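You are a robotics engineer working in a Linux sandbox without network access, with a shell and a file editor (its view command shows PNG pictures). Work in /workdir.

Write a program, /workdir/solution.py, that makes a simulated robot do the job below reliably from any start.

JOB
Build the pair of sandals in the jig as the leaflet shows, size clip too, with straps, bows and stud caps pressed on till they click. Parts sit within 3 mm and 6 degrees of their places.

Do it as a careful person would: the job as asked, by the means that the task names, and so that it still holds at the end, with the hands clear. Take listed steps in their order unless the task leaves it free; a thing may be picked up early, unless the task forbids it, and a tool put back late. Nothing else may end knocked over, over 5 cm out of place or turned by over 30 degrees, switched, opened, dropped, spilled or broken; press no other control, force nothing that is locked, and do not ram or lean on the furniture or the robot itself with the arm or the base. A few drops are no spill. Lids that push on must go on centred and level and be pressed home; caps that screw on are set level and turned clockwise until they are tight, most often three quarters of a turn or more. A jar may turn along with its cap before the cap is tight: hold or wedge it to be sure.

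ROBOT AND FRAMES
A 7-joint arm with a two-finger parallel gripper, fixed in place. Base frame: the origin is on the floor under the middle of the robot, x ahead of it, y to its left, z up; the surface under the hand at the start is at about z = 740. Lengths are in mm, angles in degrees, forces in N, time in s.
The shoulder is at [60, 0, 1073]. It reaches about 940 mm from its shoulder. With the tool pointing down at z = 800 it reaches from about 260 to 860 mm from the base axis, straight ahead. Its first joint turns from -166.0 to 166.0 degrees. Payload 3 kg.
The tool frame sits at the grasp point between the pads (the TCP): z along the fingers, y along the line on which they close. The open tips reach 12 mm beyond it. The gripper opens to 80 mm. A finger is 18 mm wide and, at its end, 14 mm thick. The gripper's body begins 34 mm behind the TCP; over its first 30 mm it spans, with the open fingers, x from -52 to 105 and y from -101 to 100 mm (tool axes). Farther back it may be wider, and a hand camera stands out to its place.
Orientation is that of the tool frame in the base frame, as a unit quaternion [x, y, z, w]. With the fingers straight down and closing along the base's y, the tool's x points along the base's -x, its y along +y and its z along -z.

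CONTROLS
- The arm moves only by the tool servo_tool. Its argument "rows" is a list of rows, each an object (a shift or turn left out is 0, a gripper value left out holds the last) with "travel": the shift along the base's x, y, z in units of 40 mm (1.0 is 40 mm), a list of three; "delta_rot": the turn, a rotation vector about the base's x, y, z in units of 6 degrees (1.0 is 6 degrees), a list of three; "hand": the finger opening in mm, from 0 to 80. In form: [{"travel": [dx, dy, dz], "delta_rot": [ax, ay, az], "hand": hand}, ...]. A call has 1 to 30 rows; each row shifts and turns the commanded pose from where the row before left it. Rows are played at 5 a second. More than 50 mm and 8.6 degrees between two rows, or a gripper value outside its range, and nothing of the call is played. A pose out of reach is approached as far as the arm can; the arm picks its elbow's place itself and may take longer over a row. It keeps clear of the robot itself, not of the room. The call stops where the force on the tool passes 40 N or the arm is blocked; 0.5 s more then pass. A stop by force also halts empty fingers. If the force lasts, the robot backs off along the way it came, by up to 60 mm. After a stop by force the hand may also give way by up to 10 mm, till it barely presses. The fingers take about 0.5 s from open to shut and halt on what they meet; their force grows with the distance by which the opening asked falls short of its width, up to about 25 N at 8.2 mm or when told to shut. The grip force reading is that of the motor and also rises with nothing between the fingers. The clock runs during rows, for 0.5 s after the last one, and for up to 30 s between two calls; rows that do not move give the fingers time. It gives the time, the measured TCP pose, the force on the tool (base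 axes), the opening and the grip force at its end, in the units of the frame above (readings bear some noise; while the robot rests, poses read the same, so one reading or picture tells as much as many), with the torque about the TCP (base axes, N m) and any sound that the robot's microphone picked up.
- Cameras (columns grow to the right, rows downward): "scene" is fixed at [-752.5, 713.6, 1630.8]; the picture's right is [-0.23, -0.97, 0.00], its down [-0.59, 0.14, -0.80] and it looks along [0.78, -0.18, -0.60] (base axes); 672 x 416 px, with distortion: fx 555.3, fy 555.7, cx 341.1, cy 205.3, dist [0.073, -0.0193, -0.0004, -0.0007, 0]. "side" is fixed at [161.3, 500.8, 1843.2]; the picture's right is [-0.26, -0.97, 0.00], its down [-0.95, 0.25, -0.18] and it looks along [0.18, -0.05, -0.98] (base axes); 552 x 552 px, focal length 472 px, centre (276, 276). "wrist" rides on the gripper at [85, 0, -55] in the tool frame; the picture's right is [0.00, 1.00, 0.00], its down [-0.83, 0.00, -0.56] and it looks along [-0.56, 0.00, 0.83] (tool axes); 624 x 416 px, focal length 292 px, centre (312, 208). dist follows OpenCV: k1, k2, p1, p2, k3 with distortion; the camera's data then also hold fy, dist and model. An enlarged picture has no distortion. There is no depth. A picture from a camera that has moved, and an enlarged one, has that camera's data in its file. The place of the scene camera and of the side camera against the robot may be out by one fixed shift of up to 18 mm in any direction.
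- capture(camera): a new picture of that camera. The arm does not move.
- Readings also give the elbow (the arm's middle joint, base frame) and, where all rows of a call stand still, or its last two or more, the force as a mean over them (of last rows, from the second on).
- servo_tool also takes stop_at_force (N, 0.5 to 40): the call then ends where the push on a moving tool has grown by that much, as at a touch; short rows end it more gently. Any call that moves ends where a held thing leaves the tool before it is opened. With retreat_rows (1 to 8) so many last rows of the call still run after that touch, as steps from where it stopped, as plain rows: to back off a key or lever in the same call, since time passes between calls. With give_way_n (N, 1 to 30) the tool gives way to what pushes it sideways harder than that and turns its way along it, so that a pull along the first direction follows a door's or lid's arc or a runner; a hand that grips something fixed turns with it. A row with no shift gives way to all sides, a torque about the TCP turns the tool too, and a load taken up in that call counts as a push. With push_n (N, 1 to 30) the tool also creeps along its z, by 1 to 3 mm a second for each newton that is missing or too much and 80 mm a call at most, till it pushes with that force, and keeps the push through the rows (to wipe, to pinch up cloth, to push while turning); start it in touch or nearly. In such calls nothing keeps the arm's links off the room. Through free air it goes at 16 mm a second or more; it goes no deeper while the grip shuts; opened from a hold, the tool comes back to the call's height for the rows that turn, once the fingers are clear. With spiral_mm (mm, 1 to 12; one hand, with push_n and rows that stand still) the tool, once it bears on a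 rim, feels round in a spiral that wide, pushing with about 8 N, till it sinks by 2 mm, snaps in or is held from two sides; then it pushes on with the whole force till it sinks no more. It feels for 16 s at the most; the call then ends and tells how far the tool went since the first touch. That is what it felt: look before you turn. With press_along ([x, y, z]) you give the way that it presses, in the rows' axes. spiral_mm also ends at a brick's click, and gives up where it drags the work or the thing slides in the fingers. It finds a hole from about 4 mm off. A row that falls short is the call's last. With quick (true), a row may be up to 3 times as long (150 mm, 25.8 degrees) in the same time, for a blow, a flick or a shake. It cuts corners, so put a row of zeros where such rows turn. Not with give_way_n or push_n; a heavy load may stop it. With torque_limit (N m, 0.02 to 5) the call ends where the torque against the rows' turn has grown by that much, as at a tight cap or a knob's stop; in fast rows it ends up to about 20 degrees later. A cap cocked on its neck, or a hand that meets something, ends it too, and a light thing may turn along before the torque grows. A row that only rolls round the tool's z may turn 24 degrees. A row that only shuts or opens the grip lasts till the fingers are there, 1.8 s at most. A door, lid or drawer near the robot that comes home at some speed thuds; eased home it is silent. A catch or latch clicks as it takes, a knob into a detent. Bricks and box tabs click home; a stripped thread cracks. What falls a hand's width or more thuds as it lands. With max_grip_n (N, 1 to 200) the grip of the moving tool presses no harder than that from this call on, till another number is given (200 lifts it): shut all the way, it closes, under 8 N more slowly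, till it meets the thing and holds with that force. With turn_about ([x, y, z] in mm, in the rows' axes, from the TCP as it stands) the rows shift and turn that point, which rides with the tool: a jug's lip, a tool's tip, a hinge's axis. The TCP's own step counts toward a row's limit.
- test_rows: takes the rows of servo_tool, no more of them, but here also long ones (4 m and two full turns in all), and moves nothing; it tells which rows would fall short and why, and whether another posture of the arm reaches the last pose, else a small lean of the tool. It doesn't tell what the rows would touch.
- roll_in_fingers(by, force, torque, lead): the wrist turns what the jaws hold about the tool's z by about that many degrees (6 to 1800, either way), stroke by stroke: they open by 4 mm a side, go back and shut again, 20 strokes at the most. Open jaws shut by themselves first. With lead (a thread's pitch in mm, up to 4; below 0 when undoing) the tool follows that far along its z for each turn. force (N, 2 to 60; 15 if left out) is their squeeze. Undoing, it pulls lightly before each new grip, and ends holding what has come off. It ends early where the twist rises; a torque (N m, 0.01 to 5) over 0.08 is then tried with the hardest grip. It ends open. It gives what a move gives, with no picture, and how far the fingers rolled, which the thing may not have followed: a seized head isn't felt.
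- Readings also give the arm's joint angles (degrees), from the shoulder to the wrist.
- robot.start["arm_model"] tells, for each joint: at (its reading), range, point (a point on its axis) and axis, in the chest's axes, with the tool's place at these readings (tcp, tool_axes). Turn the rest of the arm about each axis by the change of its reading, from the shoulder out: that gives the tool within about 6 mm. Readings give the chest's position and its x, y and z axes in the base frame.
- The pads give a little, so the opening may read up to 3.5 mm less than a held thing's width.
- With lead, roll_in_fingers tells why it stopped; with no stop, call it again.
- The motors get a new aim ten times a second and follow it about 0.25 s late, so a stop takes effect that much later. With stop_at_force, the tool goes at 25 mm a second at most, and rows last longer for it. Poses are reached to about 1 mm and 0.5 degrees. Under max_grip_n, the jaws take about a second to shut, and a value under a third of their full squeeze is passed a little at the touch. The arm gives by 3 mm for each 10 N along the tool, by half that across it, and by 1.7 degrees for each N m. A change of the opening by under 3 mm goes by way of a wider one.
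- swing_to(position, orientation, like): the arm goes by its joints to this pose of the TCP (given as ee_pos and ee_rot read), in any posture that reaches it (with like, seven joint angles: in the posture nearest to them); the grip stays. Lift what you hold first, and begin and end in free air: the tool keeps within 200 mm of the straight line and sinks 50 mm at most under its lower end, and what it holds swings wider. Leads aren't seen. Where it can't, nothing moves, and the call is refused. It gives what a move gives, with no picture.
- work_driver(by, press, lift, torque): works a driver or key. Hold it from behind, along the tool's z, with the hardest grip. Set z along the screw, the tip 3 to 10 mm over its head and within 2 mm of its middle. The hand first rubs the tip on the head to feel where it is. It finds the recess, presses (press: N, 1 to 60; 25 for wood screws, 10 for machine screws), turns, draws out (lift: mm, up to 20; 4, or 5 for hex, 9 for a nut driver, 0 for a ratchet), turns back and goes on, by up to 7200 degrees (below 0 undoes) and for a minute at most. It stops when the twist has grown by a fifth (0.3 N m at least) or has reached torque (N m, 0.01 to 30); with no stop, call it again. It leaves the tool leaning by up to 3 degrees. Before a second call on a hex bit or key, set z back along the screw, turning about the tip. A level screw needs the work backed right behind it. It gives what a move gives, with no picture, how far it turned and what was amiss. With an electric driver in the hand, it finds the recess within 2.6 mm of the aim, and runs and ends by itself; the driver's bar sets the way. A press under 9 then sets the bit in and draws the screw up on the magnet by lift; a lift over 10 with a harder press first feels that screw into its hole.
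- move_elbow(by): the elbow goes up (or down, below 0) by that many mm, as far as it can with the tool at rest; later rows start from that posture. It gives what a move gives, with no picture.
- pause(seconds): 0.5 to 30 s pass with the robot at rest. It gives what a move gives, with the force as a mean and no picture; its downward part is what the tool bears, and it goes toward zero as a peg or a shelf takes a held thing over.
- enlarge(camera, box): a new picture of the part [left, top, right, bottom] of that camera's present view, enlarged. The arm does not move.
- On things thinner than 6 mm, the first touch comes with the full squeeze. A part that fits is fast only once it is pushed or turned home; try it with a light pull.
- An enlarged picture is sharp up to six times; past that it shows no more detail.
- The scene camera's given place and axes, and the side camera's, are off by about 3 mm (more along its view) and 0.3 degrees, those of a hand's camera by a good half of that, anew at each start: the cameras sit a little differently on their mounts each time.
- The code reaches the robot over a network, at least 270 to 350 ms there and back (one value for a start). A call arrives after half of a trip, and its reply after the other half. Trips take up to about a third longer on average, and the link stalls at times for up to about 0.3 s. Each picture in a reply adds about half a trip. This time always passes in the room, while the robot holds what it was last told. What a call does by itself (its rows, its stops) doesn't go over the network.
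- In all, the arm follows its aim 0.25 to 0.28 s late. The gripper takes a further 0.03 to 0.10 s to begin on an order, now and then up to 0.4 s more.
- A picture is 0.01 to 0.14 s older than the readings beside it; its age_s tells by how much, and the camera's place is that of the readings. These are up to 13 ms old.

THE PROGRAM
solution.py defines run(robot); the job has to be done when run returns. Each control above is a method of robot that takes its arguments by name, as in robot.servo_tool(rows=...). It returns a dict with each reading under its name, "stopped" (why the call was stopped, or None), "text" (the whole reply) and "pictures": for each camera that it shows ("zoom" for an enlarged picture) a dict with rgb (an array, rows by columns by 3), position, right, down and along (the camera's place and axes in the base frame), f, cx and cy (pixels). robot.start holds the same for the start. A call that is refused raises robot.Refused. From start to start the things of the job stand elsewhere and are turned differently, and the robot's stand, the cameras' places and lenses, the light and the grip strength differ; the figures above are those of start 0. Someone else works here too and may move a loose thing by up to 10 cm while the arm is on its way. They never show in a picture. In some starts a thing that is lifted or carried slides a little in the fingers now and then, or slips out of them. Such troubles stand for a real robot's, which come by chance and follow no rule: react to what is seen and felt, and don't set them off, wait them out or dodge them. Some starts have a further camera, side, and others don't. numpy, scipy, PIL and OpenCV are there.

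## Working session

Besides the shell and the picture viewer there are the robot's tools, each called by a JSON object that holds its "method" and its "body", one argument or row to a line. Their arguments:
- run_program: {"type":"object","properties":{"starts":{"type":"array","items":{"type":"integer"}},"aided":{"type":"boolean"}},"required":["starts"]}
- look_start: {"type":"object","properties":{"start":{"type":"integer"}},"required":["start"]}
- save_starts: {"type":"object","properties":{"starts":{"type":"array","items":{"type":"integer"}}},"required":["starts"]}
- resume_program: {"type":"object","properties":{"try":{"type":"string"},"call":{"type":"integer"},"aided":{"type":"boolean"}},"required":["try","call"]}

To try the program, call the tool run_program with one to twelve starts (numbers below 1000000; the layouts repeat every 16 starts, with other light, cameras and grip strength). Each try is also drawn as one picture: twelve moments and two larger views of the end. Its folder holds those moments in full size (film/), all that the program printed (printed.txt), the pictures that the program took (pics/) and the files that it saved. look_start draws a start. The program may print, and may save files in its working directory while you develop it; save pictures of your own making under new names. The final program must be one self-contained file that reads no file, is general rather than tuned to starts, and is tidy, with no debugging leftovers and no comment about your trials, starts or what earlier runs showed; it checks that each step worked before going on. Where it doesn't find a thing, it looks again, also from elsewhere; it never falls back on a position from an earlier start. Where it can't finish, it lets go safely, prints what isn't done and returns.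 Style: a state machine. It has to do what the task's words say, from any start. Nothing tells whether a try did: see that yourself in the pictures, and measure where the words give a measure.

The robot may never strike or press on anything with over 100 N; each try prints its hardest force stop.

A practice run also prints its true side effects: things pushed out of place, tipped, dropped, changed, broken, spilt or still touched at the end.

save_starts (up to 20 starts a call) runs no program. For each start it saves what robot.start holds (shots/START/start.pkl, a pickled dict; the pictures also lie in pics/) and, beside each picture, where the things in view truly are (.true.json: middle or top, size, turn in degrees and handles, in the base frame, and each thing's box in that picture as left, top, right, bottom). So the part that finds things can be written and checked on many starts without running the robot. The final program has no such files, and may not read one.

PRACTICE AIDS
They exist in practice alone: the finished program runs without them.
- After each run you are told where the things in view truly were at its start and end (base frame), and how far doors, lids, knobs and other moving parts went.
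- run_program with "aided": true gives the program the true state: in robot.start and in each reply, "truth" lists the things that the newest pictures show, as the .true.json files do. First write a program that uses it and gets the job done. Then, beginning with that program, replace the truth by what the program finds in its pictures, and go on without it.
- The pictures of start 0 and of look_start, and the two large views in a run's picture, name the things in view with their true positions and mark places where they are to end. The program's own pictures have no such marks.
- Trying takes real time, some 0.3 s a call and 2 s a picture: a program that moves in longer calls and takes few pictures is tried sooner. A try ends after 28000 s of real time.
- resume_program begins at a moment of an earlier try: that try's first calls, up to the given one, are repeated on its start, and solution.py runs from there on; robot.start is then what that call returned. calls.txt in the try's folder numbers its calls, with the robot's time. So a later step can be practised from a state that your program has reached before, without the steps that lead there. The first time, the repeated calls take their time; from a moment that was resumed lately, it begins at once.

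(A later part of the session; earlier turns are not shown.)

```bash
cd /workdir; cat src/c_plan.py
```

```text
# ---------------------------------------------------------------- the bench

@dataclass(eq=False)
class Part:
    shape: Shape
    frame: np.ndarray
    sure: bool = False
    hemmed_in: bool = False
    failures: int = 0

    @property
    def middle(self):
        return self.shape.middle(self.frame)

    @property
    def solids(self):
        return self.shape.placed(self.frame)


def solids_of(parts):
    return [solid for part in parts for solid in part.solids]


def widen(image, cells):
    return cv2.dilate(image, cv2.getStructuringElement(cv2.MORPH_ELLIPSE, (2 * cells + 1,) * 2))


class Bench:
    """A plan of the table round the jig: where it is bare, and how high its fixtures stand."""

    CELL = 2.
    CORNER = np.array([-700., -400.])
    CELLS = (475, 700)
    WORK_HALF = 530.
    RACK_TOP, PEG_TOP, UNKNOWN_TOP = 20., 45., 110.
    PEG = (-84., -34., 0.)
    LEAFLET_HALF, LEAFLET_DEPTH, LEAFLET_TOP, LEAFLET_SLOPE = 211., 260., 275., 2.2

    def __init__(self, jig):
        self.jig, self.table = jig, jig[2, 3]
        self.to_jig = inv(jig)
        row, column = np.indices(self.CELLS, np.float32)
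        self.x, self.y = column * self.CELL + self.CORNER[0], row * self.CELL + self.CORNER[1]
        self.fixed = np.where(self.y > 170, self.LEAFLET_TOP, self.UNKNOWN_TOP).astype(np.float32)
        self.bare, self.top, self.usable = np.zeros((3,) + self.CELLS, np.uint8)
        self.leaflet, self.screens, self.pegs = None, [], []

    def cells(self, points):
        return (apply(self.to_jig, points)[..., :2] - self.CORNER) / self.CELL

    def may_hold(self, points):
        return sample(self.usable, self.cells(points), False) > 0

    def backdrop(self, view):
        """The mask of where a picture has the table behind it."""
        coarse = np.dstack(np.meshgrid(*(np.arange(1.5, size, 4) for size in view.size)))
        mask = sample(self.top, self.cells(view.on_level(coarse, self.table)), False)
        return cv2.resize(cv2.erode(mask, np.ones((3, 3), np.uint8)), view.size, interpolation=cv2.INTER_NEAREST)

    def bears(self, part):
        """Whether a part could rest so: on the table, or over something that stands on it."""
        cells = self.cells(apply(part.frame, part.shape.probes[0][1]))
        afloat = part.shape.bottom(part.frame) > self.table + 10 and sample(self.bare, cells, False).mean() > .8
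        return self.may_hold(part.middle) and not afloat

    def stamp(self, heights, solids):
        for solid in solids:
            corners = self.cells(solid)
            low = np.maximum(corners.min(0).astype(int) - 1, 0)
            patch = heights[low[1]:max(int(corners[:, 1].max()) + 2, 0), low[0]:max(int(corners[:, 0].max()) + 2, 0)]
            if patch.size:
                top = np.zeros_like(patch)
                cv2.fillConvexPoly(top, cv2.convexHull(np.round((corners - low) * 16).astype(np.int32)),
                                   float(apply(self.to_jig, solid)[:, 2].max()), shift=4)
                np.maximum(patch, top, out=patch)
        return heights

    def footprint(self, solids, cells=0):
        return widen(self.stamp(np.zeros(self.CELLS, np.float32), solids), cells) > 0

    def shown(self, views, colour, z=0., where=...):
        """How many pictures show the colour at each cell, at a height, and how many show the cell at all."""
        x, y = self.x[where], self.y[where]
        places = apply(self.jig, np.stack([x, y, np.full_like(x, z)], -1))
        shown, seen = np.zeros((2,) + x.shape, np.float32)
        for view in views:
            pixels = view.project(places)
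            clear = sample(view.layer('open'), pixels, False)
            shown += clear * (sample(view.layer(colour), pixels, False) > .5)
            seen += clear
        return shown, seen

    def chart_table(self, views):
        """Finds the table's extent and the leaflet on it."""
        shown, seen = self.shown(views, 'table')
        self.bare = cv2.morphologyEx((shown > 0).astype(np.uint8), cv2.MORPH_OPEN, np.ones((3, 3), np.uint8))
        broad = cv2.morphologyEx((shown > .6 * seen).astype(np.uint8), cv2.MORPH_OPEN, np.ones((11, 11), np.uint8))
        self.top = top = np.zeros_like(self.bare)
        if broad.any():
            cv2.fillConvexPoly(top, cv2.convexHull(cv2.findNonZero(broad)), 1)
        paper = (self.shown(views, 'white', 4)[0] - shown) / np.maximum(seen, 1) * widen(top, 4)
        self.chart_leaflet(paper)
        self.usable = widen(top, 2) & (True if self.leaflet is None else self.leaflet == 0)

    def chart_leaflet(self, paper):
        """Finds the leaflet, which stands like a tent, by the long edge along which paper meets the table."""
        def local(x, y, angle):
            c, s = np.cos(np.radians(angle)), np.sin(np.radians(angle))
            return c * x + s * y, c * y - s * x

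        x, y = np.meshgrid(np.arange(-130, 131) * self.CELL, np.arange(-60, 61) * self.CELL)
        best = (.45, None, None)
        for angle in np.arange(-24, 24.1, 1.5):
            along, behind = local(x, y, angle)
            sheet = (abs(along) < self.LEAFLET_HALF) & (behind > 0)
            pattern = (abs(along) < self.LEAFLET_HALF + 30) * (abs(behind) < 14) * np.where(sheet, 1., -1.)
            score = cv2.filter2D(paper, -1, pattern / abs(pattern).sum(), borderType=cv2.BORDER_CONSTANT)
            score *= (self.y > JIG_HALF) & (self.y < 330)
            if score.max() > best[0]:
                best = (score.max(), score.argmax(), angle)
        _, cell, angle = best
        if cell is None:
            return
        x, y = self.x.flat[cell], self.y.flat[cell]
        along, behind = local(self.x - x, self.y - y, angle)
        inside = (abs(along) < self.LEAFLET_HALF + 2) & (behind < self.LEAFLET_DEPTH)
        self.leaflet = (inside * np.clip((behind + 4) * self.LEAFLET_SLOPE, 0, self.LEAFLET_TOP)).astype(np.float32)
        gable = [(0, 0), (self.LEAFLET_DEPTH / 2, self.LEAFLET_TOP), (self.LEAFLET_DEPTH, 0)]
        tent = prism(gable, -self.LEAFLET_HALF, self.LEAFLET_HALF, axis=0)
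        self.screens = [apply(self.jig @ shift(x, y) @ turn(z=angle), tent)]

    def chart_fixtures(self, views, parts):
        """Gives a height to all that is neither bare table nor a part."""
        for part in parts:
            lift = part.frame[2, 3] - self.table
            if part.shape is INSTEP_STRAP and part.frame[2, 2] > .95 and lift < 12:
                self.pegs.append(apply(INSTEP_STRAP.twin_nearest(part.frame, self.jig), self.PEG))
        soles = [part for part in parts if part.shape.side]
        racked = [part for part in soles if part.frame[2, 3] > self.table + 16 and not self.on_jig(part)]
        shown, seen = self.shown(views, 'cork', 12)
        wood = cv2.morphologyEx((shown > .7 * seen).astype(np.uint8), cv2.MORPH_CLOSE, np.ones((13, 13), np.uint8))
        wood = cv2.morphologyEx(wood, cv2.MORPH_OPEN, np.ones((3, 3), np.uint8)) > 0
        wood &= ~self.footprint(solids_of(soles), 3)
        wood |= self.footprint(solids_of(racked), 3)
        wood &= ~self.footprint(JIG.placed(self.jig), 2)
        heights = self.stamp(wood * np.float32(self.RACK_TOP), JIG.placed(self.jig))
        self.stamp(heights, [prism(circle(8, *peg[:2]), self.table + self.PEG_TOP) for peg in self.pegs])
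        if self.leaflet is not None:
            heights = np.maximum(heights, self.leaflet)
        unknown = (self.usable > 0) & (self.bare == 0) & (widen(heights, 4) == 0) & ~self.footprint(solids_of(parts), 4)
        unknown &= cv2.erode(self.usable, np.ones((9, 9), np.uint8)) > 0
        unknown = cv2.morphologyEx(unknown.astype(np.uint8), cv2.MORPH_OPEN, np.ones((3, 3), np.uint8)) > 0
        for z in np.arange(5, (self.LEAFLET_TOP if self.leaflet is None else self.UNKNOWN_TOP) + 10, 10):
            heights[unknown] = z
            unknown[unknown] = self.shown(views, 'table', z, unknown)[0] == 0
        self.fixed = heights

    def near_jig(self, part):
        return abs(apply(self.to_jig, part.middle)[:2]).max() < JIG_HALF + 75

    def on_jig(self, part):
        return (abs(apply(self.to_jig @ part.frame, part.shape.corners)[:, :2]).max(1) < JIG_HALF - 4).any()


BODY_SKIN = skin(HAND_SOLIDS, 13)
HAND_CORNERS = np.vstack(HAND_SOLIDS)
FINGER_SKIN = skin(finger_solids(0)[:2], 4.5)


class Terrain:
    """The heights of the fixtures and of some parts, and how the hand stands to them."""

    TIP_GAP, BODY_GAP = .6, 4.

    def __init__(self, bench, parts):
        self.bench = bench
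        self.exact = bench.stamp(bench.fixed.copy(), solids_of(parts))
        self.tight, self.roomy, self.wide = (widen(self.exact, cells) for cells in (1, 4, 10))

    def depth(self, heights, frames, points):
        """How deep the deepest of the points lies under the surface, for each frame."""
        depths = [np.zeros(0)]
        for first in range(0, len(frames), 200):
            local = apply(self.bench.to_jig @ frames[first:first + 200], points)
            cells = (local[..., :2] - Bench.CORNER) / Bench.CELL
            depths.append((sample(heights, cells, False) - local[..., 2]).max(1))
        return np.concatenate(depths)

    @staticmethod
    def fingers(*openings):
        return np.vstack(mirrored([FINGER_SKIN + (0, opening / 2, 0) for opening in openings], (1, -1, 1)))

    def lift_to_grip(self, tools, hold):
        """How far each tool pose must rise for the fingers to work freely, and for them to have room to spare."""
        fingers = self.fingers(hold.width + 7, hold.opening + 1)
        body = self.depth(self.roomy, tools, BODY_SKIN) + self.BODY_GAP
        return (np.maximum(self.depth(self.tight, tools, fingers) + self.TIP_GAP, body),
                np.maximum(self.depth(self.roomy, tools, fingers) + self.TIP_GAP, body + 6))

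    def lift_to_pass(self, tools, load=None):
        """How far each tool pose must rise to pass well over everything."""
        points = [BODY_SKIN, self.fingers(10, 45, 80)] + ([] if load is None else [load])
        return self.depth(np.maximum(self.wide, 38), tools, np.vstack(points)) + 18

    def hides(self, point, eyes):
        """Whether something stands between a point and each eye."""
        rays = point + unit(eyes - point)[:, None] * np.arange(8, 160, 4.)[:, None]
        return (sample(self.exact, self.bench.cells(rays), False) > rays[..., 2] - self.bench.table).any(1)

    def free_spots(self, radius, shoulder):
        """Places on the bare table, in easy reach, with room round them."""
        bench = self.bench
        room = cv2.distanceTransform(bench.usable & (self.exact == 0), cv2.DIST_L2, 5) * Bench.CELL
        base = apply(bench.to_jig, shoulder)
        reach = np.hypot(bench.x - base[0], bench.y - base[1])
        merit = np.minimum(room, radius + 35) - .2 * np.maximum(abs(reach - 560) - 70, 0) - .02 * abs(bench.x)
        merit -= .5 * np.maximum(180 - np.maximum(abs(bench.x), abs(bench.y)), 0)
        merit[(room < min(radius, 38) + 6) | (abs(bench.x) > 430)] = -np.inf
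        spots = []
        while len(spots) < 6 and np.isfinite(merit.max()):
            x, y = bench.x.flat[merit.argmax()], bench.y.flat[merit.argmax()]
            spots.append(apply(bench.jig, (x, y, 0)))
            merit[np.hypot(bench.x - x, bench.y - y) < 90] = -np.inf
        return spots


# ---------------------------------------------------------------- reach and grips

class Arm:
    """Which tool poses the arm takes with ease, elbow up and wrist not flipped."""

    UPPER, FORE, WRIST_OFFSET, HAND = 326.6, 392.8, 88., 207.

    def __init__(self, start):
        model = start['arm_model']
        self.shoulder = np.array(start['chest position']) + np.array(model['point'][0]) @ np.array(start['chest axes'])
        self.roll_range = np.array(model['range'][6])

    def bearing(self, point):
        offset = point - self.shoulder
        return np.degrees(np.arctan2(offset[..., 1], offset[..., 0]))

    def strain(self, tools):
        """A cost for each pose; infinite where it is out of reach."""
        axis = tools[..., :3, 2]
        flange = tools[..., :3, 3] - self.HAND * axis - self.shoulder
        forearm = unit(flange * (1, 1, 0))
        for _ in range(4):
            offset = unit(forearm - dot(forearm, axis)[..., None] * axis)
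            wrist = flange - self.WRIST_OFFSET * offset
            span, outward = norm(wrist, axis=-1), unit(wrist * (1, 1, 0))
            bend = np.arccos(np.clip((self.FORE ** 2 + span ** 2 - self.UPPER ** 2) / (2 * self.FORE * span), -1, 1))
            slope = (np.arcsin(wrist[..., 2] / span) - bend - np.radians(12.1))[..., None]
            forearm = outward * np.cos(slope) + UP * np.sin(slope)
        flex = np.degrees(np.arccos(np.clip(dot(forearm, axis), -1, 1)))
        twist = np.degrees(np.arccos(np.clip(dot(unit(np.cross(forearm, axis)), np.cross(UP, outward)), -1, 1)))
        back = -tools[..., :3, 0]
        roll = np.degrees(np.arctan2(dot(np.cross(offset, back), axis), dot(offset, back)))
        spare = np.ptp(self.roll_range) / 2 - abs(wrap(roll - self.roll_range.mean()))
        possible = ((span < 716) & (norm(wrist[..., :2], axis=-1) > 180) & (norm(tools[..., :2, 3], axis=-1) > 280)
                    & (flex > 10) & (flex < 165) & (twist < 100) & (spare > 12))
        cost = ((np.maximum(span - 680, 0) / 14) ** 2 + (twist / 60) ** 2 + (np.maximum(25 - flex, 0) / 8) ** 2
                + (np.maximum(40 - spare, 0) / 14) ** 2 + abs(roll) / 120)
        return np.where(possible, cost, np.inf)

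    def sweep(self, start, end):
        """Poses from one to the other, round the shoulder, rolling the way that the wrist allows."""
        ends = []
        for frame in (start, end):
            bearing = self.bearing(frame[:3, 3])
            local = turn(z=-bearing) @ frame
            lean = tipping(-UP, local[:3, 2])
            level = turn(*-lean) @ local
            spin = wrap(np.degrees(np.arctan2(-level[1, 0], -level[0, 0])), -180 - self.roll_range.mean())
            ends.append([bearing, norm((frame[:3, 3] - self.shoulder)[:2]), frame[2, 3], lean[0], lean[1], spin])
        change = np.subtract(ends[1], ends[0])
        change[0] = wrap(change[0])
        length = norm([np.radians(change[0]) * max(ends[0][1], ends[1][1]), change[1], change[2]])
        angle = abs(change[0] + change[5]) + norm(change[3:5])
        share = np.linspace(0, 1, int(max(length / 36, angle / 7)) + 2)
        bearing, radius, z, lean_x, lean_y, spin = (ends[0] + np.outer(share, change)).T
        return (shift(*self.shoulder[:2]) @ turn(z=bearing) @ shift(radius, 0, z) @ turn(lean_x, lean_y)
                @ turn(z=spin) @ DOWN)


def way_out(tools):
    """The direction nearest to straight up in which the fingers can leave what lies between them."""
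    closing = tools[..., :3, 1]
    return unit(UP - closing * closing[..., 2:])


def lean_cost(tools):
    lean = np.degrees(np.arccos(np.clip(-tools[..., 2, 2], -1, 1)))
    return np.where((lean < 72) & (abs(tools[..., 2, 1]) < .7), (lean / 25) ** 2, np.inf)


Grip = namedtuple('Grip', 'cost hold tool grasp')
Grip.__doc__ = 'A way to pick a part: the tool pose in the base frame, and in the frame of the part.'


class Planner:
    """Chooses how to grip a part so that it can be seated, at once or after laying it down."""

    DETOUR = 14.

    def __init__(self, arm, terrain, shape, seat, accept):
        self.arm, self.terrain, self.shape, self.seat, self.accept = arm, terrain, shape, seat, accept
        self.numbers, flip, pitch, aside = grid(range(len(shape.holds)), (0, 180), range(-180, 180, 5), (0, -4, 4))
        points, spins = (np.array([getattr(hold, key) for hold in shape.holds]) for key in ('point', 'spin'))
        self.grasps = (pose(points[self.numbers]) @ turn(z=spins[self.numbers] + flip) @ DOWN @ turn(y=pitch)
                       @ shift(aside, 0, -4))

    @cached_property
    def seating(self):
        """The costs, grasps and holds with which the part can be pressed home."""
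        costs, _, grasps = self.fit(self.seat, self.grasps, self.numbers)
        able = np.isfinite(costs) & np.array([not hold.skew for hold in self.shape.holds])[self.numbers]
        return costs[able], grasps[able], self.numbers[able]

    def fit(self, frame, grasps, numbers):
        """Backs each grasp off till the hand is free of its surroundings; gives costs, tool poses and grasps."""
        twins = (frame @ self.shape.twins)[:, None]
        tools = twins @ grasps
        costs = self.arm.strain(tools) + lean_cost(tools)
        for number, hold in enumerate(self.shape.holds):
            chosen = np.isfinite(costs) & (numbers == number)
            some = tools[chosen]
            lift, comfort = (np.maximum(need, 0) for need in self.terrain.lift_to_grip(some, hold))
            way = way_out(some)
            tools[chosen] = pose(way * (lift / way[:, 2])[:, None]) @ some
            costs[chosen] += np.where(lift < 14, .02 * lift ** 2 + .5 * np.minimum(comfort - lift, 6), np.inf)
        best = costs.argmin(0), np.arange(len(grasps))
        return costs[best], tools[best], (inv(twins) @ tools)[best]

    def firmness(self, grasp, hold):
        """The cost of a grasp in itself: off the middle of the pads, or with the part in the hand's way."""
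        x, _, z = apply(inv(grasp), hold.point)
        points = apply(inv(grasp), self.shape.skin)
        across, aside, ahead = abs(points[:, 0]), abs(points[:, 1]), points[:, 2]
        gap = hold.opening / 2 - 2 if hold.skew else hold.width / 2 + 1.5
        in_way = (across < 10) & (ahead < 12.5) & (aside > gap) & (aside < hold.opening / 2 + 19)
        in_way |= (across < 55) & (ahead < -31)
        if z > 11.2 or abs(x) > 7.5 or in_way.any():
            return np.inf
        return hold.cost + .1 * (x ** 2 + (z - 4) ** 2)

    def grips(self, frame, extra, grasps, numbers):
        costs, tools, grasps = self.fit(frame, grasps, numbers)
        grips = [Grip(cost + self.firmness(grasp, self.shape.holds[number]), self.shape.holds[number], tool, grasp)
                 for cost, tool, grasp, number in zip(costs + extra, tools, grasps, numbers) if np.isfinite(cost)]
        return sorted((grip for grip in grips if np.isfinite(grip.cost)), key=lambda grip: grip.cost)

    def direct_grips(self, frame):
        return self.grips(frame, *self.seating)

    def any_grips(self, frame):
        """Grips that lift the part at all; askew only if there are hardly any others."""
        grips = self.grips(frame, 0, self.grasps, self.numbers)
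        for number, hold in enumerate(self.shape.holds if len(grips) < 8 else []):
            own = self.numbers == number
            for skew in hold.skew * np.array([-1, -.5, .5, 1] if hold.skew else []):
                swing = about(hold.point, turn(*skew * frame[2, :3]))
                grips += self.grips(frame, abs(skew) / 4, swing @ self.grasps[own], self.numbers[own])
        return sorted(grips, key=lambda grip: grip.cost)

    def seated_tool(self, grasp, hold, slack=0.):
        """The easiest tool pose that has the part in its seat, or None."""
        tools = self.seat @ self.shape.twins @ grasp
        lift, comfort = self.terrain.lift_to_grip(tools, hold)
        costs = self.arm.strain(tools) + lean_cost(tools) + .5 * np.clip(comfort, 0, 6)
        costs[lift > slack] = np.inf
        return next((tools[k] for k in np.argsort(costs)[:4] if np.isfinite(costs[k]) and self.accept(tools[k])), None)

    def stops(self):
        """All the ways in which the part could lie on a free piece of table, and their tilts."""
        shape, bench = self.shape, self.terrain.bench
        frames = (turn(z=np.arange(0, 360, 20))[:, None] @ shape.rests).reshape(-1, 4, 4)
        frames = pose(-np.c_[shape.middle(frames)[:, :2], shape.bottom(frames)]) @ frames
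        spots = np.reshape(self.terrain.free_spots(shape.radius, self.arm.shoulder), (-1, 3))
        frames = (pose(spots)[:, None] @ frames).reshape(-1, 4, 4)
        frames = frames[(self.terrain.depth(self.terrain.roomy, frames, shape.skin) < 1)
                        & bench.may_hold(apply(frames, shape.probes[0][1])).all(1)]
        return frames, np.degrees(np.arccos(np.clip(frames[:, 2, 2], -1, 1)))

    def lay_down(self, grips, tilt_now=np.inf):
        """The cheapest grip and tool pose to lay the part where it can be picked for its seat, or more upright."""
        shape = self.shape
        stops, tilts = self.stops()
        if not len(stops) or not grips:
            return np.inf, None, None
        twins = shape.twins[::max(1, len(shape.twins) // 4)]
        errors = (0, -14, 14, -28, 28) if shape in (BOW, CAP, CLIP, HEEL_STRAP) else (0,)
        options = []
        for number, grip in enumerate(grips):
            for error in errors:
                tools = stops[:, None] @ twins @ grip.grasp @ turn(y=error)
                stop, _ = np.nonzero(tools[..., 2, 2] < -.3)
                tools = tools[tools[..., 2, 2] < -.3]
                tools = shift(z=shape.bottom(stops[stop]) - shape.bottom(tools @ inv(grip.grasp))) @ tools
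                costs = grip.cost + self.arm.strain(tools) + lean_cost(tools) + (error / 7) ** 2 + tilts[stop] / 3
                good = np.isfinite(costs) & (apply(tools, HAND_CORNERS)[..., 2].min(1) > self.terrain.bench.table + 2)
                options += zip(costs[good], stop[good], [number] * good.sum(), tools[good])
        best, onward = (np.inf, None, None), {}
        for cost, stop, number, tool in sorted(options, key=lambda option: option[0])[:3000]:
            if cost + 4 >= best[0] or len(onward) >= 40:
                break
            lift = self.terrain.lift_to_grip(tool[None], grips[number].hold)[0][0]
            if lift > 3:
                continue
            if stop not in onward:
                following = self.direct_grips(stops[stop])
                onward[stop] = following[0].cost if following else 60 if tilts[stop] < tilt_now - 30 else np.inf
            if cost + onward[stop] < best[0] - 1 and self.accept(tool) and self.accept(grips[number].tool):
                best = cost + onward[stop], grips[number], shift(z=max(lift - Terrain.TIP_GAP, 0)) @ tool
        return best

    def choose(self, frame, to_seat):
        """The grip for a part that lies so, and whether it goes to its seat in that grip."""
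        direct = self.direct_grips(frame)[:8] if to_seat else []
        direct = next((grip for grip in direct if self.accept(grip.tool)
                       and self.seated_tool(grip.grasp, grip.hold, .5) is not None), None)
        if direct and direct.cost < self.DETOUR + 8:
            return direct, True
        grips = self.any_grips(frame)
        tilt = np.degrees(np.arccos(np.clip(frame[2, 2], -1, 1))) if to_seat else np.inf
        cost, grip, _ = self.lay_down(grips[::len(grips) // 50 + 1], tilt)
        return (direct, True) if direct and direct.cost < cost + self.DETOUR else (grip, False)
```

```bash
cd /workdir; cat src/d_hand.py src/z_debug.py; cat build.py
```

```text
# ---------------------------------------------------------------- the hand

class Trouble(Exception):
    """A move did not go as it should."""


class Slipped(Trouble):
    """The part is no longer between the fingers."""


class Hand:
    """Moves the tool and takes pictures; poses are kept in the frame of the hand camera's readings."""

    STILL = {'travel': [0, 0, 0]}
    GIVE = np.array([.15, .15, .4])  # mm for each newton

    def __init__(self, robot):
        self.robot, self.eye, self.arm = robot, Eye(), Arm(robot.start)
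        self.offset, self.twist, self.pictures = np.zeros(3), np.zeros(3), 0
        self.sounds, self.held_width = [], None
        self.note(robot.start)
        self.lens = self.register(robot.start['pictures']['wrist'])

    def note(self, reading):
        self.reading, self.opening = reading, reading['grip_width']
        self.measured = pose(reading['ee_pos'], Rotation.from_quat(reading['ee_rot']).as_matrix())
        self.frame = pose(self.offset) @ about(self.measured[:3, 3], turn(*self.twist)) @ self.measured
        if reading.get('heard'):
            self.sounds.append(str(reading['heard']))

    def register(self, picture):
        view = View(picture, self.eye, self.opening)
        self.pictures += 1
        gain = max(1 / self.pictures, .12)
        self.offset += gain * (view.tool[:3, 3] - self.measured[:3, 3] - self.offset)
        self.twist += gain * (turn_between(self.measured, view.tool) - self.twist)
        self.frame = view.tool
        return view

    def heard(self, *words):
        return any(word in sound for sound in self.sounds for word in words)

    def look(self, point=None, radius=None):
        """A picture; of just the surroundings of a point, if one is given."""
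        size = self.lens.size
        middle, half = size / 2, size / 2
        if point is not None:
            local = apply(inv(self.frame @ CAMERA @ self.eye.mount), point)
            depth = max(local[2], 20)
            half = half * np.clip(self.lens.focal * radius * norm(local) / depth ** 2 / half[1], 1 / 6, 1)
            middle = np.clip(local[:2] / depth * self.lens.focal + self.lens.middle, half, size - half)
        frame = np.round(np.r_[middle - half, middle + half]).astype(int).tolist()
        return self.register(self.robot.enlarge(camera='wrist', box=frame)['pictures']['zoom'])

    def play(self, rows, **options):
        self.note(self.robot.servo_tool(rows=rows, **options))
        if self.held_width and self.opening < .5 * self.held_width:
            self.held_width = None
            raise Slipped('it slipped from the fingers')
        return self.reading['stopped']

    def rows(self, frames):
        """Rows from the present pose through the frames, in whole millimetres as the arm takes them."""
        frames = np.array([self.frame, *frames])
        steps = np.diff(np.round(frames[:, :3, 3] - frames[0, :3, 3]), axis=0)
        return [{'travel': (step / 40).tolist(), 'delta_rot': (angle / 6).tolist()}
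                for step, angle in zip(steps, turn_between(frames[:-1], frames[1:]))]

    def follow(self, corners, step=38., guard=None):
        """Goes straight from pose to pose. With a guard, tells whether that much force ended the move."""
        frames = [self.frame]
        for corner in corners:
            start = frames[-1]
            travel, angle = corner[:3, 3] - start[:3, 3], turn_between(start, corner)
            count = int(np.ceil(max(norm(travel) / step, norm(angle) / 7.5, 1)))
            share = np.arange(1, count + 1)[:, None] / count
            frames += list(pose(share * travel) @ about(start[:3, 3], turn(*(share * angle).T)) @ start)
        frames = frames[1:] + frames[-1:]
        for first in range(0, len(frames), 30):
            if not self.near(frames[first], 46, 8.5):
                raise Trouble('the arm fell short')
            if self.play(self.rows(frames[first:first + 30]), **({'stop_at_force': guard} if guard else {})):
                if guard:
                    return True
                self.play([self.STILL] * 2)
                raise Trouble('the arm was stopped')
        return False

    def near(self, goal, distance, angle):
        return (abs(goal[:3, 3] - self.frame[:3, 3]).max() < distance
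                and abs(turn_between(self.frame, goal)).max() < angle)

    def settle(self, goal):
        """Comes as near to a pose close by as the arm's steps allow."""
        for attempt in range(3):
            if self.near(goal, .55 + .12 * attempt, .3 + .08 * attempt):
                break
            self.follow([goal], 10)
        if not self.near(goal, 2, 1.5):
            raise Trouble('the arm fell short')

    def travel(self, goal, terrain, load=None):
        """Goes up, over everything and down to the goal."""
        path = self.arm.sweep(self.frame, goal)
        floor = path[:, 2, 3] + terrain.lift_to_pass(path, load)
        line = np.linspace(max(path[0, 2, 3], floor[0]), max(path[-1, 2, 3], floor[-1]), len(path))
        heights = np.maximum(line, ndimage.maximum_filter1d(floor, 3))
        path[:, 2, 3] = np.minimum(np.maximum.accumulate(heights), np.maximum.accumulate(heights[::-1])[::-1])
        rise = [path[0]] * 2 if path[0, 2, 3] > self.frame[2, 3] + 1 else []
        sink = [path[-1], goal] if path[-1, 2, 3] > goal[2, 3] + 1 else []
        self.follow([*rise, *path[1:], *sink])
        if not self.near(goal, 12, 6):
            raise Trouble('the arm fell short')

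    def can_reach(self, goal):
        """Asks the robot whether it gets to the goal by way of a pose above it."""
        path = self.arm.sweep(shift(z=max(goal[2, 3] + 70 - self.frame[2, 3], 0)) @ self.frame, shift(z=70) @ goal)
        path = path[np.unique(np.linspace(0, len(path) - 1, 12).astype(int))]
        try:
            return 'would fall short' not in self.robot.test_rows(rows=self.rows([*path, goal]))
        except self.robot.Refused:
            return False

    def spread(self, opening):
        self.held_width = None
        if abs(opening - self.opening) > 3:
            self.play([{'hand': float(opening)}, self.STILL])

    def pinch(self, width):
        """Shuts the fingers and tells whether something of that width is between them."""
        self.play([{'hand': 0}, self.STILL, self.STILL])
        self.held_width = width if -4 < self.opening - width < 2.5 else None
        return bool(self.held_width)

    def at_height(self, z):
        return shift(z=z - self.frame[2, 3]) @ self.frame

    def feel_in(self, force):
        """Circles under a light downward push till the part sinks, then takes the push off."""
        self.play([self.STILL] * 3, push_n=force, spiral_mm=3, press_along=[0, 0, -1])
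        push = np.array(self.reading['wrist_force'])
        if norm(push) > 3:
            self.play([{'travel': (push * self.GIVE / 40).tolist()}, self.STILL])

    def rise(self, height, step=12., guard=None):
        return self.follow([pose(way_out(self.frame) * height) @ self.frame], step, guard)

    def aiming(self, camera, bearing, pitch):
        """Tool poses that put the camera at a place; a pitch of 34 degrees has it look straight down."""
        tools = turn(z=bearing) @ DOWN @ turn(y=pitch)
        return pose(camera - apply(tools, CAMERA[:3, 3])) @ tools

    def within_reach(self, tool):
        """The pose, drawn toward easy reach as far as is needed."""
        offset = (tool[:3, 3] - self.arm.shoulder) * (1, 1, 0)
        tools = pose(np.outer(np.linspace(0, 1, 30), 500 * unit(offset) - offset)) @ tool
        return tools[np.argmax(self.arm.strain(tools) < 4)]

    def viewpoints(self, point, radius, count, terrain, variant=0):
        """Tool poses that show a point well, from directions as different as can be."""
        distance = 165 + .8 * radius + 15 * (variant % 3)
        around, slant, pitch, spin = grid(np.arange(0, 360, 30) + 11 * variant, (12, 24, 36, 46), (-12, 0, 15, 30),
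                                          (-70, -35, 0, 35, 70))
        bearing = self.arm.bearing(point)
        sights = (turn(z=bearing + around) @ turn(y=slant))[:, :3, 2]
        tools = self.aiming(point + distance * sights, bearing + spin, pitch)
        x, y, z = apply(inv(tools @ CAMERA), point).T
        margin = radius / distance
        costs = self.arm.strain(tools) + ((slant - 34) / 10) ** 2 + abs(spin) / 50 + pitch ** 2 / 900
        good = np.isfinite(costs) & (abs(x / z) < 1 - margin) & (y / z > margin - .68) & (y / z < .25 - .7 * margin)
        good[good] = terrain.lift_to_pass(tools[good]) < 0
        tools, sights = tools[good], sights[good]
        costs = costs[good] + 6 * terrain.hides(point, point + distance * sights)
        chosen = []
        for _ in range(min(count, len(tools))):
            last = chosen[-1] if chosen else self.frame
            best = np.argmin(costs + norm(turn_between(tools, last), axis=1) / 60)
            chosen.append(tools[best])
            costs = costs + 14 * np.exp(-(norm(sights - sights[best], axis=1) / .7) ** 2)
        return chosen



# ======== debug wrapper (development only)
import pickle as _pk, time as _tm, traceback as _tb, os as _os
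np.set_printoptions(suppress=True,precision=2,linewidth=200)
def _f(v,n=1): return ','.join('%g'%(round(float(x),n)+0.) for x in np.ravel(v))
def _ypr(T):
    import warnings
    with warnings.catch_warnings():
        warnings.simplefilter('ignore'); return Rotation.from_matrix(T[:3,:3]).as_euler('ZXY',degrees=True)
def _p(T): return f'{_f(T[:3,3])}/{_f(_ypr(T))}'
def _d(T): return f'{_f(T[:3,3])}/{_f(turn_between(np.eye(4),T))}'
def _nm(sh): return sh.name[:4]+{-1:'L',1:'R',None:''}[sh.side]
_SH=[JIG]+[s for f in FAMILIES for s in f]
class _P(_pk.Pickler):
    def persistent_id(s,o):
        if isinstance(o,Shape): return ('shape',_SH.index(o))
        if isinstance(o,Bench): return ('bench',0)
        if isinstance(o,(Terrain,Planner)) or type(o).__name__=='Proxy': return ('none',0)
        if isinstance(o,np.ndarray) and o.size>5000: return ('none',0)
        if isinstance(o,type) and globals().get(o.__name__) is o and o.__module__==Shape.__module__: return ('class',o.__name__)
def _freeze(b):
    import io; f=io.BytesIO(); r=b.hand.reading; b.hand.reading=None
    try: _P(f).dump(b)
    finally: b.hand.reading=r
    return f.getvalue()
def _thaw(E,k):
    import io
    e=E[k]; bench=None
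    if e['jig'] is not None:
        bench=Bench(e['jig']); B=[x for x in E[:k] if x['kind']=='bench']
        if B: bench.__dict__.update({a:(v.astype(np.float32) if getattr(v,'dtype',0)==np.float16 else v) for a,v in B[-1].items() if a not in('kind','call')})
    class U(_pk.Unpickler):
        def persistent_load(s,p): return _SH[p[1]] if p[0]=='shape' else bench if p[0]=='bench' else globals()[p[1]] if p[0]=='class' else None
    return U(io.BytesIO(e['frozen'])).load()
def _load(d):
    E=[]; f=open(d+'/log.pkl','rb')
    while 1:
        try: E.append(_pk.load(f))
        except Exception: return E
RESUME=EXPERIMENT=None
def run(robot):
    global RESUME,EXPERIMENT
    cv2.setNumThreads(1)
    out=open('out.txt','w'); log=open('log.pkl','wb'); t0=_tm.time(); G=globals(); N=dict(call=0,view=0,truth=robot.start.get('truth'))
    def say(*a): print(*a,file=out); out.flush()
    G['say']=say
    def dump(kind,**k): _pk.dump(dict(kind=kind,call=N['call'],**k),log); log.flush()
    class Proxy:
        start=robot.start; Refused=robot.Refused
        def __getattr__(s,n):
            def f(**k):
                r=getattr(robot,n)(**k); N['call']+=1
                if r.get('truth') and n=='enlarge': N['truth']=r['truth']
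                if n=='servo_tool':
                    known={'stops so far','stopped','text','clock','ee_pos','ee_rot','wrist_force','mean force','ft_torque','grip_width','grasp_force','joint angles','elbow',"joints allow a turn about the tool's z of",'chest position','chest axes','truth','pictures'}
                    ex={a[:28]:str(b)[:110] for a,b in r.items() if a not in known and 'changed by as much' not in str(b) and b!='snap'}
                    if ex or norm(r['wrist_force'])>14: say('    c%d'%N['call'],'spiral '+' '.join(v[:38] for v in ex.values()) if 'spiral_mm' in k else ex,'F',_f(r['wrist_force']),'w',r['grip_width'])
                    dump('move',rows=k,read={a:b for a,b in r.items() if a not in('pictures','truth','text')})
                if n=='test_rows' and 'would fall short' in r: say('    test_rows',r['would fall short'][:120])
                return r
            return f
    def wrap_(cls,name,after=None,before=None):
        f=getattr(cls,name)
        def g(s,*a,**k):
            x=before(s,*a,**k) if before else None
            r=f(s,*a,**k)
            if after: after(s,r,x,*a,**k)
            return r
        setattr(cls,name,g)
    def tr(b,shape,T):
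        if not N['truth']: return ''
        c=shape.middle(T)-b.hand.offset; t=min(N['truth'],key=lambda t:norm(t['centre']-c)+1000*(shape.name not in t['name'])); d=t['centre']-c
        return f"TRUTH d={_f(d)} yaw {t['yaw']} tilt {t['tilt']}" if norm(d)>2.2 or abs(t['tilt']-norm(tipping(UP,T[:3,2])))>4 else ''
    for st in State:
        if st is State.DONE: continue
        def before(s,st=st):
            if st is not State.CHOOSE: say(f"[c{N['call']} v{N['view']}] {st.name}",*([s.step and describe(s.step),'|',s.part and s.part.shape.name,'try',s.tries,f'{_tm.time()-t0:.0f}s'] if st is State.LOCATE else []))
            dump('state',name=st.name,frozen=_freeze(s),jig=s.bench and s.bench.jig,mount=s.hand.eye.mount,colour=s.hand.eye.table_colour,view=N['view'],offset=s.hand.offset); R.clear(); N.pop('m',0)
        def after(s,r,x,st=st):
            if st is State.CALIBRATE: say('  jig',_p(s.bench.jig),'mount',_p(s.hand.eye.mount),s.hand.eye.table_colour)
            if st is State.SURVEY:
                say('  '+' '.join(f'{_nm(p.shape)}({_f(apply(s.bench.to_jig,p.middle),0)})'+(f't{norm(tipping(UP,p.frame[:3,2])):.0f}' if p.frame[2,2]<.98 else '') for p in s.loose),'NO LEAFLET'*(s.bench.leaflet is None))
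                dump('bench',**{a:(v.astype(np.float16) if getattr(v,'dtype',0)==np.float32 else v) for a,v in s.bench.__dict__.items() if a not in 'xy'})
            if st is State.LOCATE: say('  ->',_nm(s.part.shape),_p(s.bench.to_jig@s.part.frame),N.pop('m',''),tr(s,s.part.shape,s.part.frame))
        wrap_(Builder,st.name.lower(),after,before)
    def seen(s,v,x,pic):
        dump('view',n=N['view'],pic={k:(cv2.imencode('.png',a)[1] if k=='rgb' else a) for k,a in pic.items()},opening=s.opening,truth=N['truth']); N['view']+=1
    wrap_(Hand,'register',seen)
    wrap_(Search,'match',lambda s,r,x,sh,*a:N.__setitem__('m',(N.get('m','') if len(s.views)<6 else '')+(f' {_nm(sh)}:{r.score:.2f}' if len(s.views)<6 else '')))
    def chosen(s,r,x,*a):
        g=r[0]; say('  grip',g and (f'cost {g.cost:.0f} spin {g.hold.spin} pad {_f(apply(inv(g.grasp),g.hold.point)[::2],0)} lean {norm(tipping(-UP,g.tool[:3,2])):.0f} strain {s.arm.strain(g.tool):.0f}'),'' if r[1] else 'VIA','%.0fs'%(_tm.time()-x))
    wrap_(Planner,'choose',chosen,lambda *a:_tm.time())
    _ref=G['refine']; R=[]
    def refine_(*a,**k):
        m=_ref(*a,**k); R.append(m); del R[:-30]; return m
    G['refine']=refine_
    def inh(s,r,x,*a):
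        sh=s.part.shape; d,t=sh.middle(s.in_hand)-sh.middle(x),turn_between(x,s.in_hand); q=tr(s,sh,s.hand.frame@s.in_hand); best=max([m.score for m in R]+[0])
        if not r or q or best<.5 or norm(d)>1.2 or norm(t)>2.5: say(f"  v{N['view']-1} in hand {r} {R[0].score:.2f}/{best:.2f} moved {_f(d)}/{_f(t)} w",s.hand.opening,q)
        dump('inhand',view=N['view']-1,before=x,after=s.in_hand,shape=_SH.index(sh),score=best)
    wrap_(Builder,'measure_in_hand',inh,lambda s,*a:(R.clear(),s.in_hand)[1])
    def off(s): T=s.hand.frame@s.in_hand; return _d(inv(s.part.shape.twin_nearest(s.seat(s.step),T))@T)
    G['off']=off
    def pressed(s,r,x,*a): say(f'  press {r}',*s.hand.sounds,'aim',x,'end',off(s))
    wrap_(Builder,'press',pressed,lambda s,*a:off(s))
    def verified(s,r,x):
        o=[]
        for m in R:
            st=min((t for t in STEPS if t.shape is m.shape),key=lambda t:norm(s.seat(t)[:3,3]-m.frame[:3,3])); o.append(f'{_nm(m.shape)} {m.score:.2f} {_d(inv(s.seat(st))@m.frame)}')
        say('  seen',' | '.join(o[:1]+o[1:][-1:]))
    wrap_(Builder,'verify',verified)
    def report_(*w):
        say('!!',*w)
        if 'Not done' in w[0] or 'built' in w[0]: print(*w)
    G['report']=report_
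    #EXTRA
    try:
        if RESUME:
            E=_load('/workdir/runs/'+RESUME[0]); k=[k for k,e in enumerate(E) if e['kind']=='state' and e['call']==RESUME[1]][RESUME[2] if len(RESUME)>2 else -1]
            dump('start',start=E[0]['start']); N['call']=RESUME[1]
            for x in [x for x in E[:k] if x['kind']=='bench'][-1:]: dump(**{a:v for a,v in x.items() if a!='call'})
            v=next(e for e in E if e['kind']=='view'); Proxy.start={**E[0]['start'],'pictures':{'wrist':{**v['pic'],'rgb':cv2.imdecode(v['pic']['rgb'],1)}}}
            b=Builder(Proxy()); old=_thaw(E,k); fresh=b.hand; fresh.__dict__.update({a:v for a,v in old.hand.__dict__.items() if a not in('robot','arm')})
            b.__dict__.update({a:v for a,v in old.__dict__.items() if a not in('robot','hand')}); T=fresh.frame; fresh.note(robot.start); fresh.frame=T
            EXPERIMENT(b,robot) if EXPERIMENT else b.run(State[E[k]['name']])
        else:
            dump('start',start={k:v for k,v in robot.start.items() if k!='pictures'})
            Builder(Proxy()).run(State.FIND_JIG)
    except Exception: say(_tb.format_exc()); print(_tb.format_exc()[-600:])
    say('end %.0fs calls %d'%(_tm.time()-t0,N['call']))
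import glob,sys,textwrap,os
core=''.join(open(f).read() for f in sorted(glob.glob('/workdir/src/[a-y]_*.py'))).rstrip()+'\n'
dbg=open('/workdir/src/z_debug.py').read()
open('/workdir/dev/core.py','w').write(core+dbg+'\n__all__=[k for k in globals() if not k.startswith("__")]\n')
if 'final' in sys.argv: open('/workdir/solution.py','w').write(core)
elif 'debug' in sys.argv:
    ex='\n'.join(open(a).read() if os.path.exists(a) else a for a in sys.argv[2:])
    open('/workdir/solution.py','w').write(core+dbg.replace('    #EXTRA',textwrap.indent(ex,'    ')))
```

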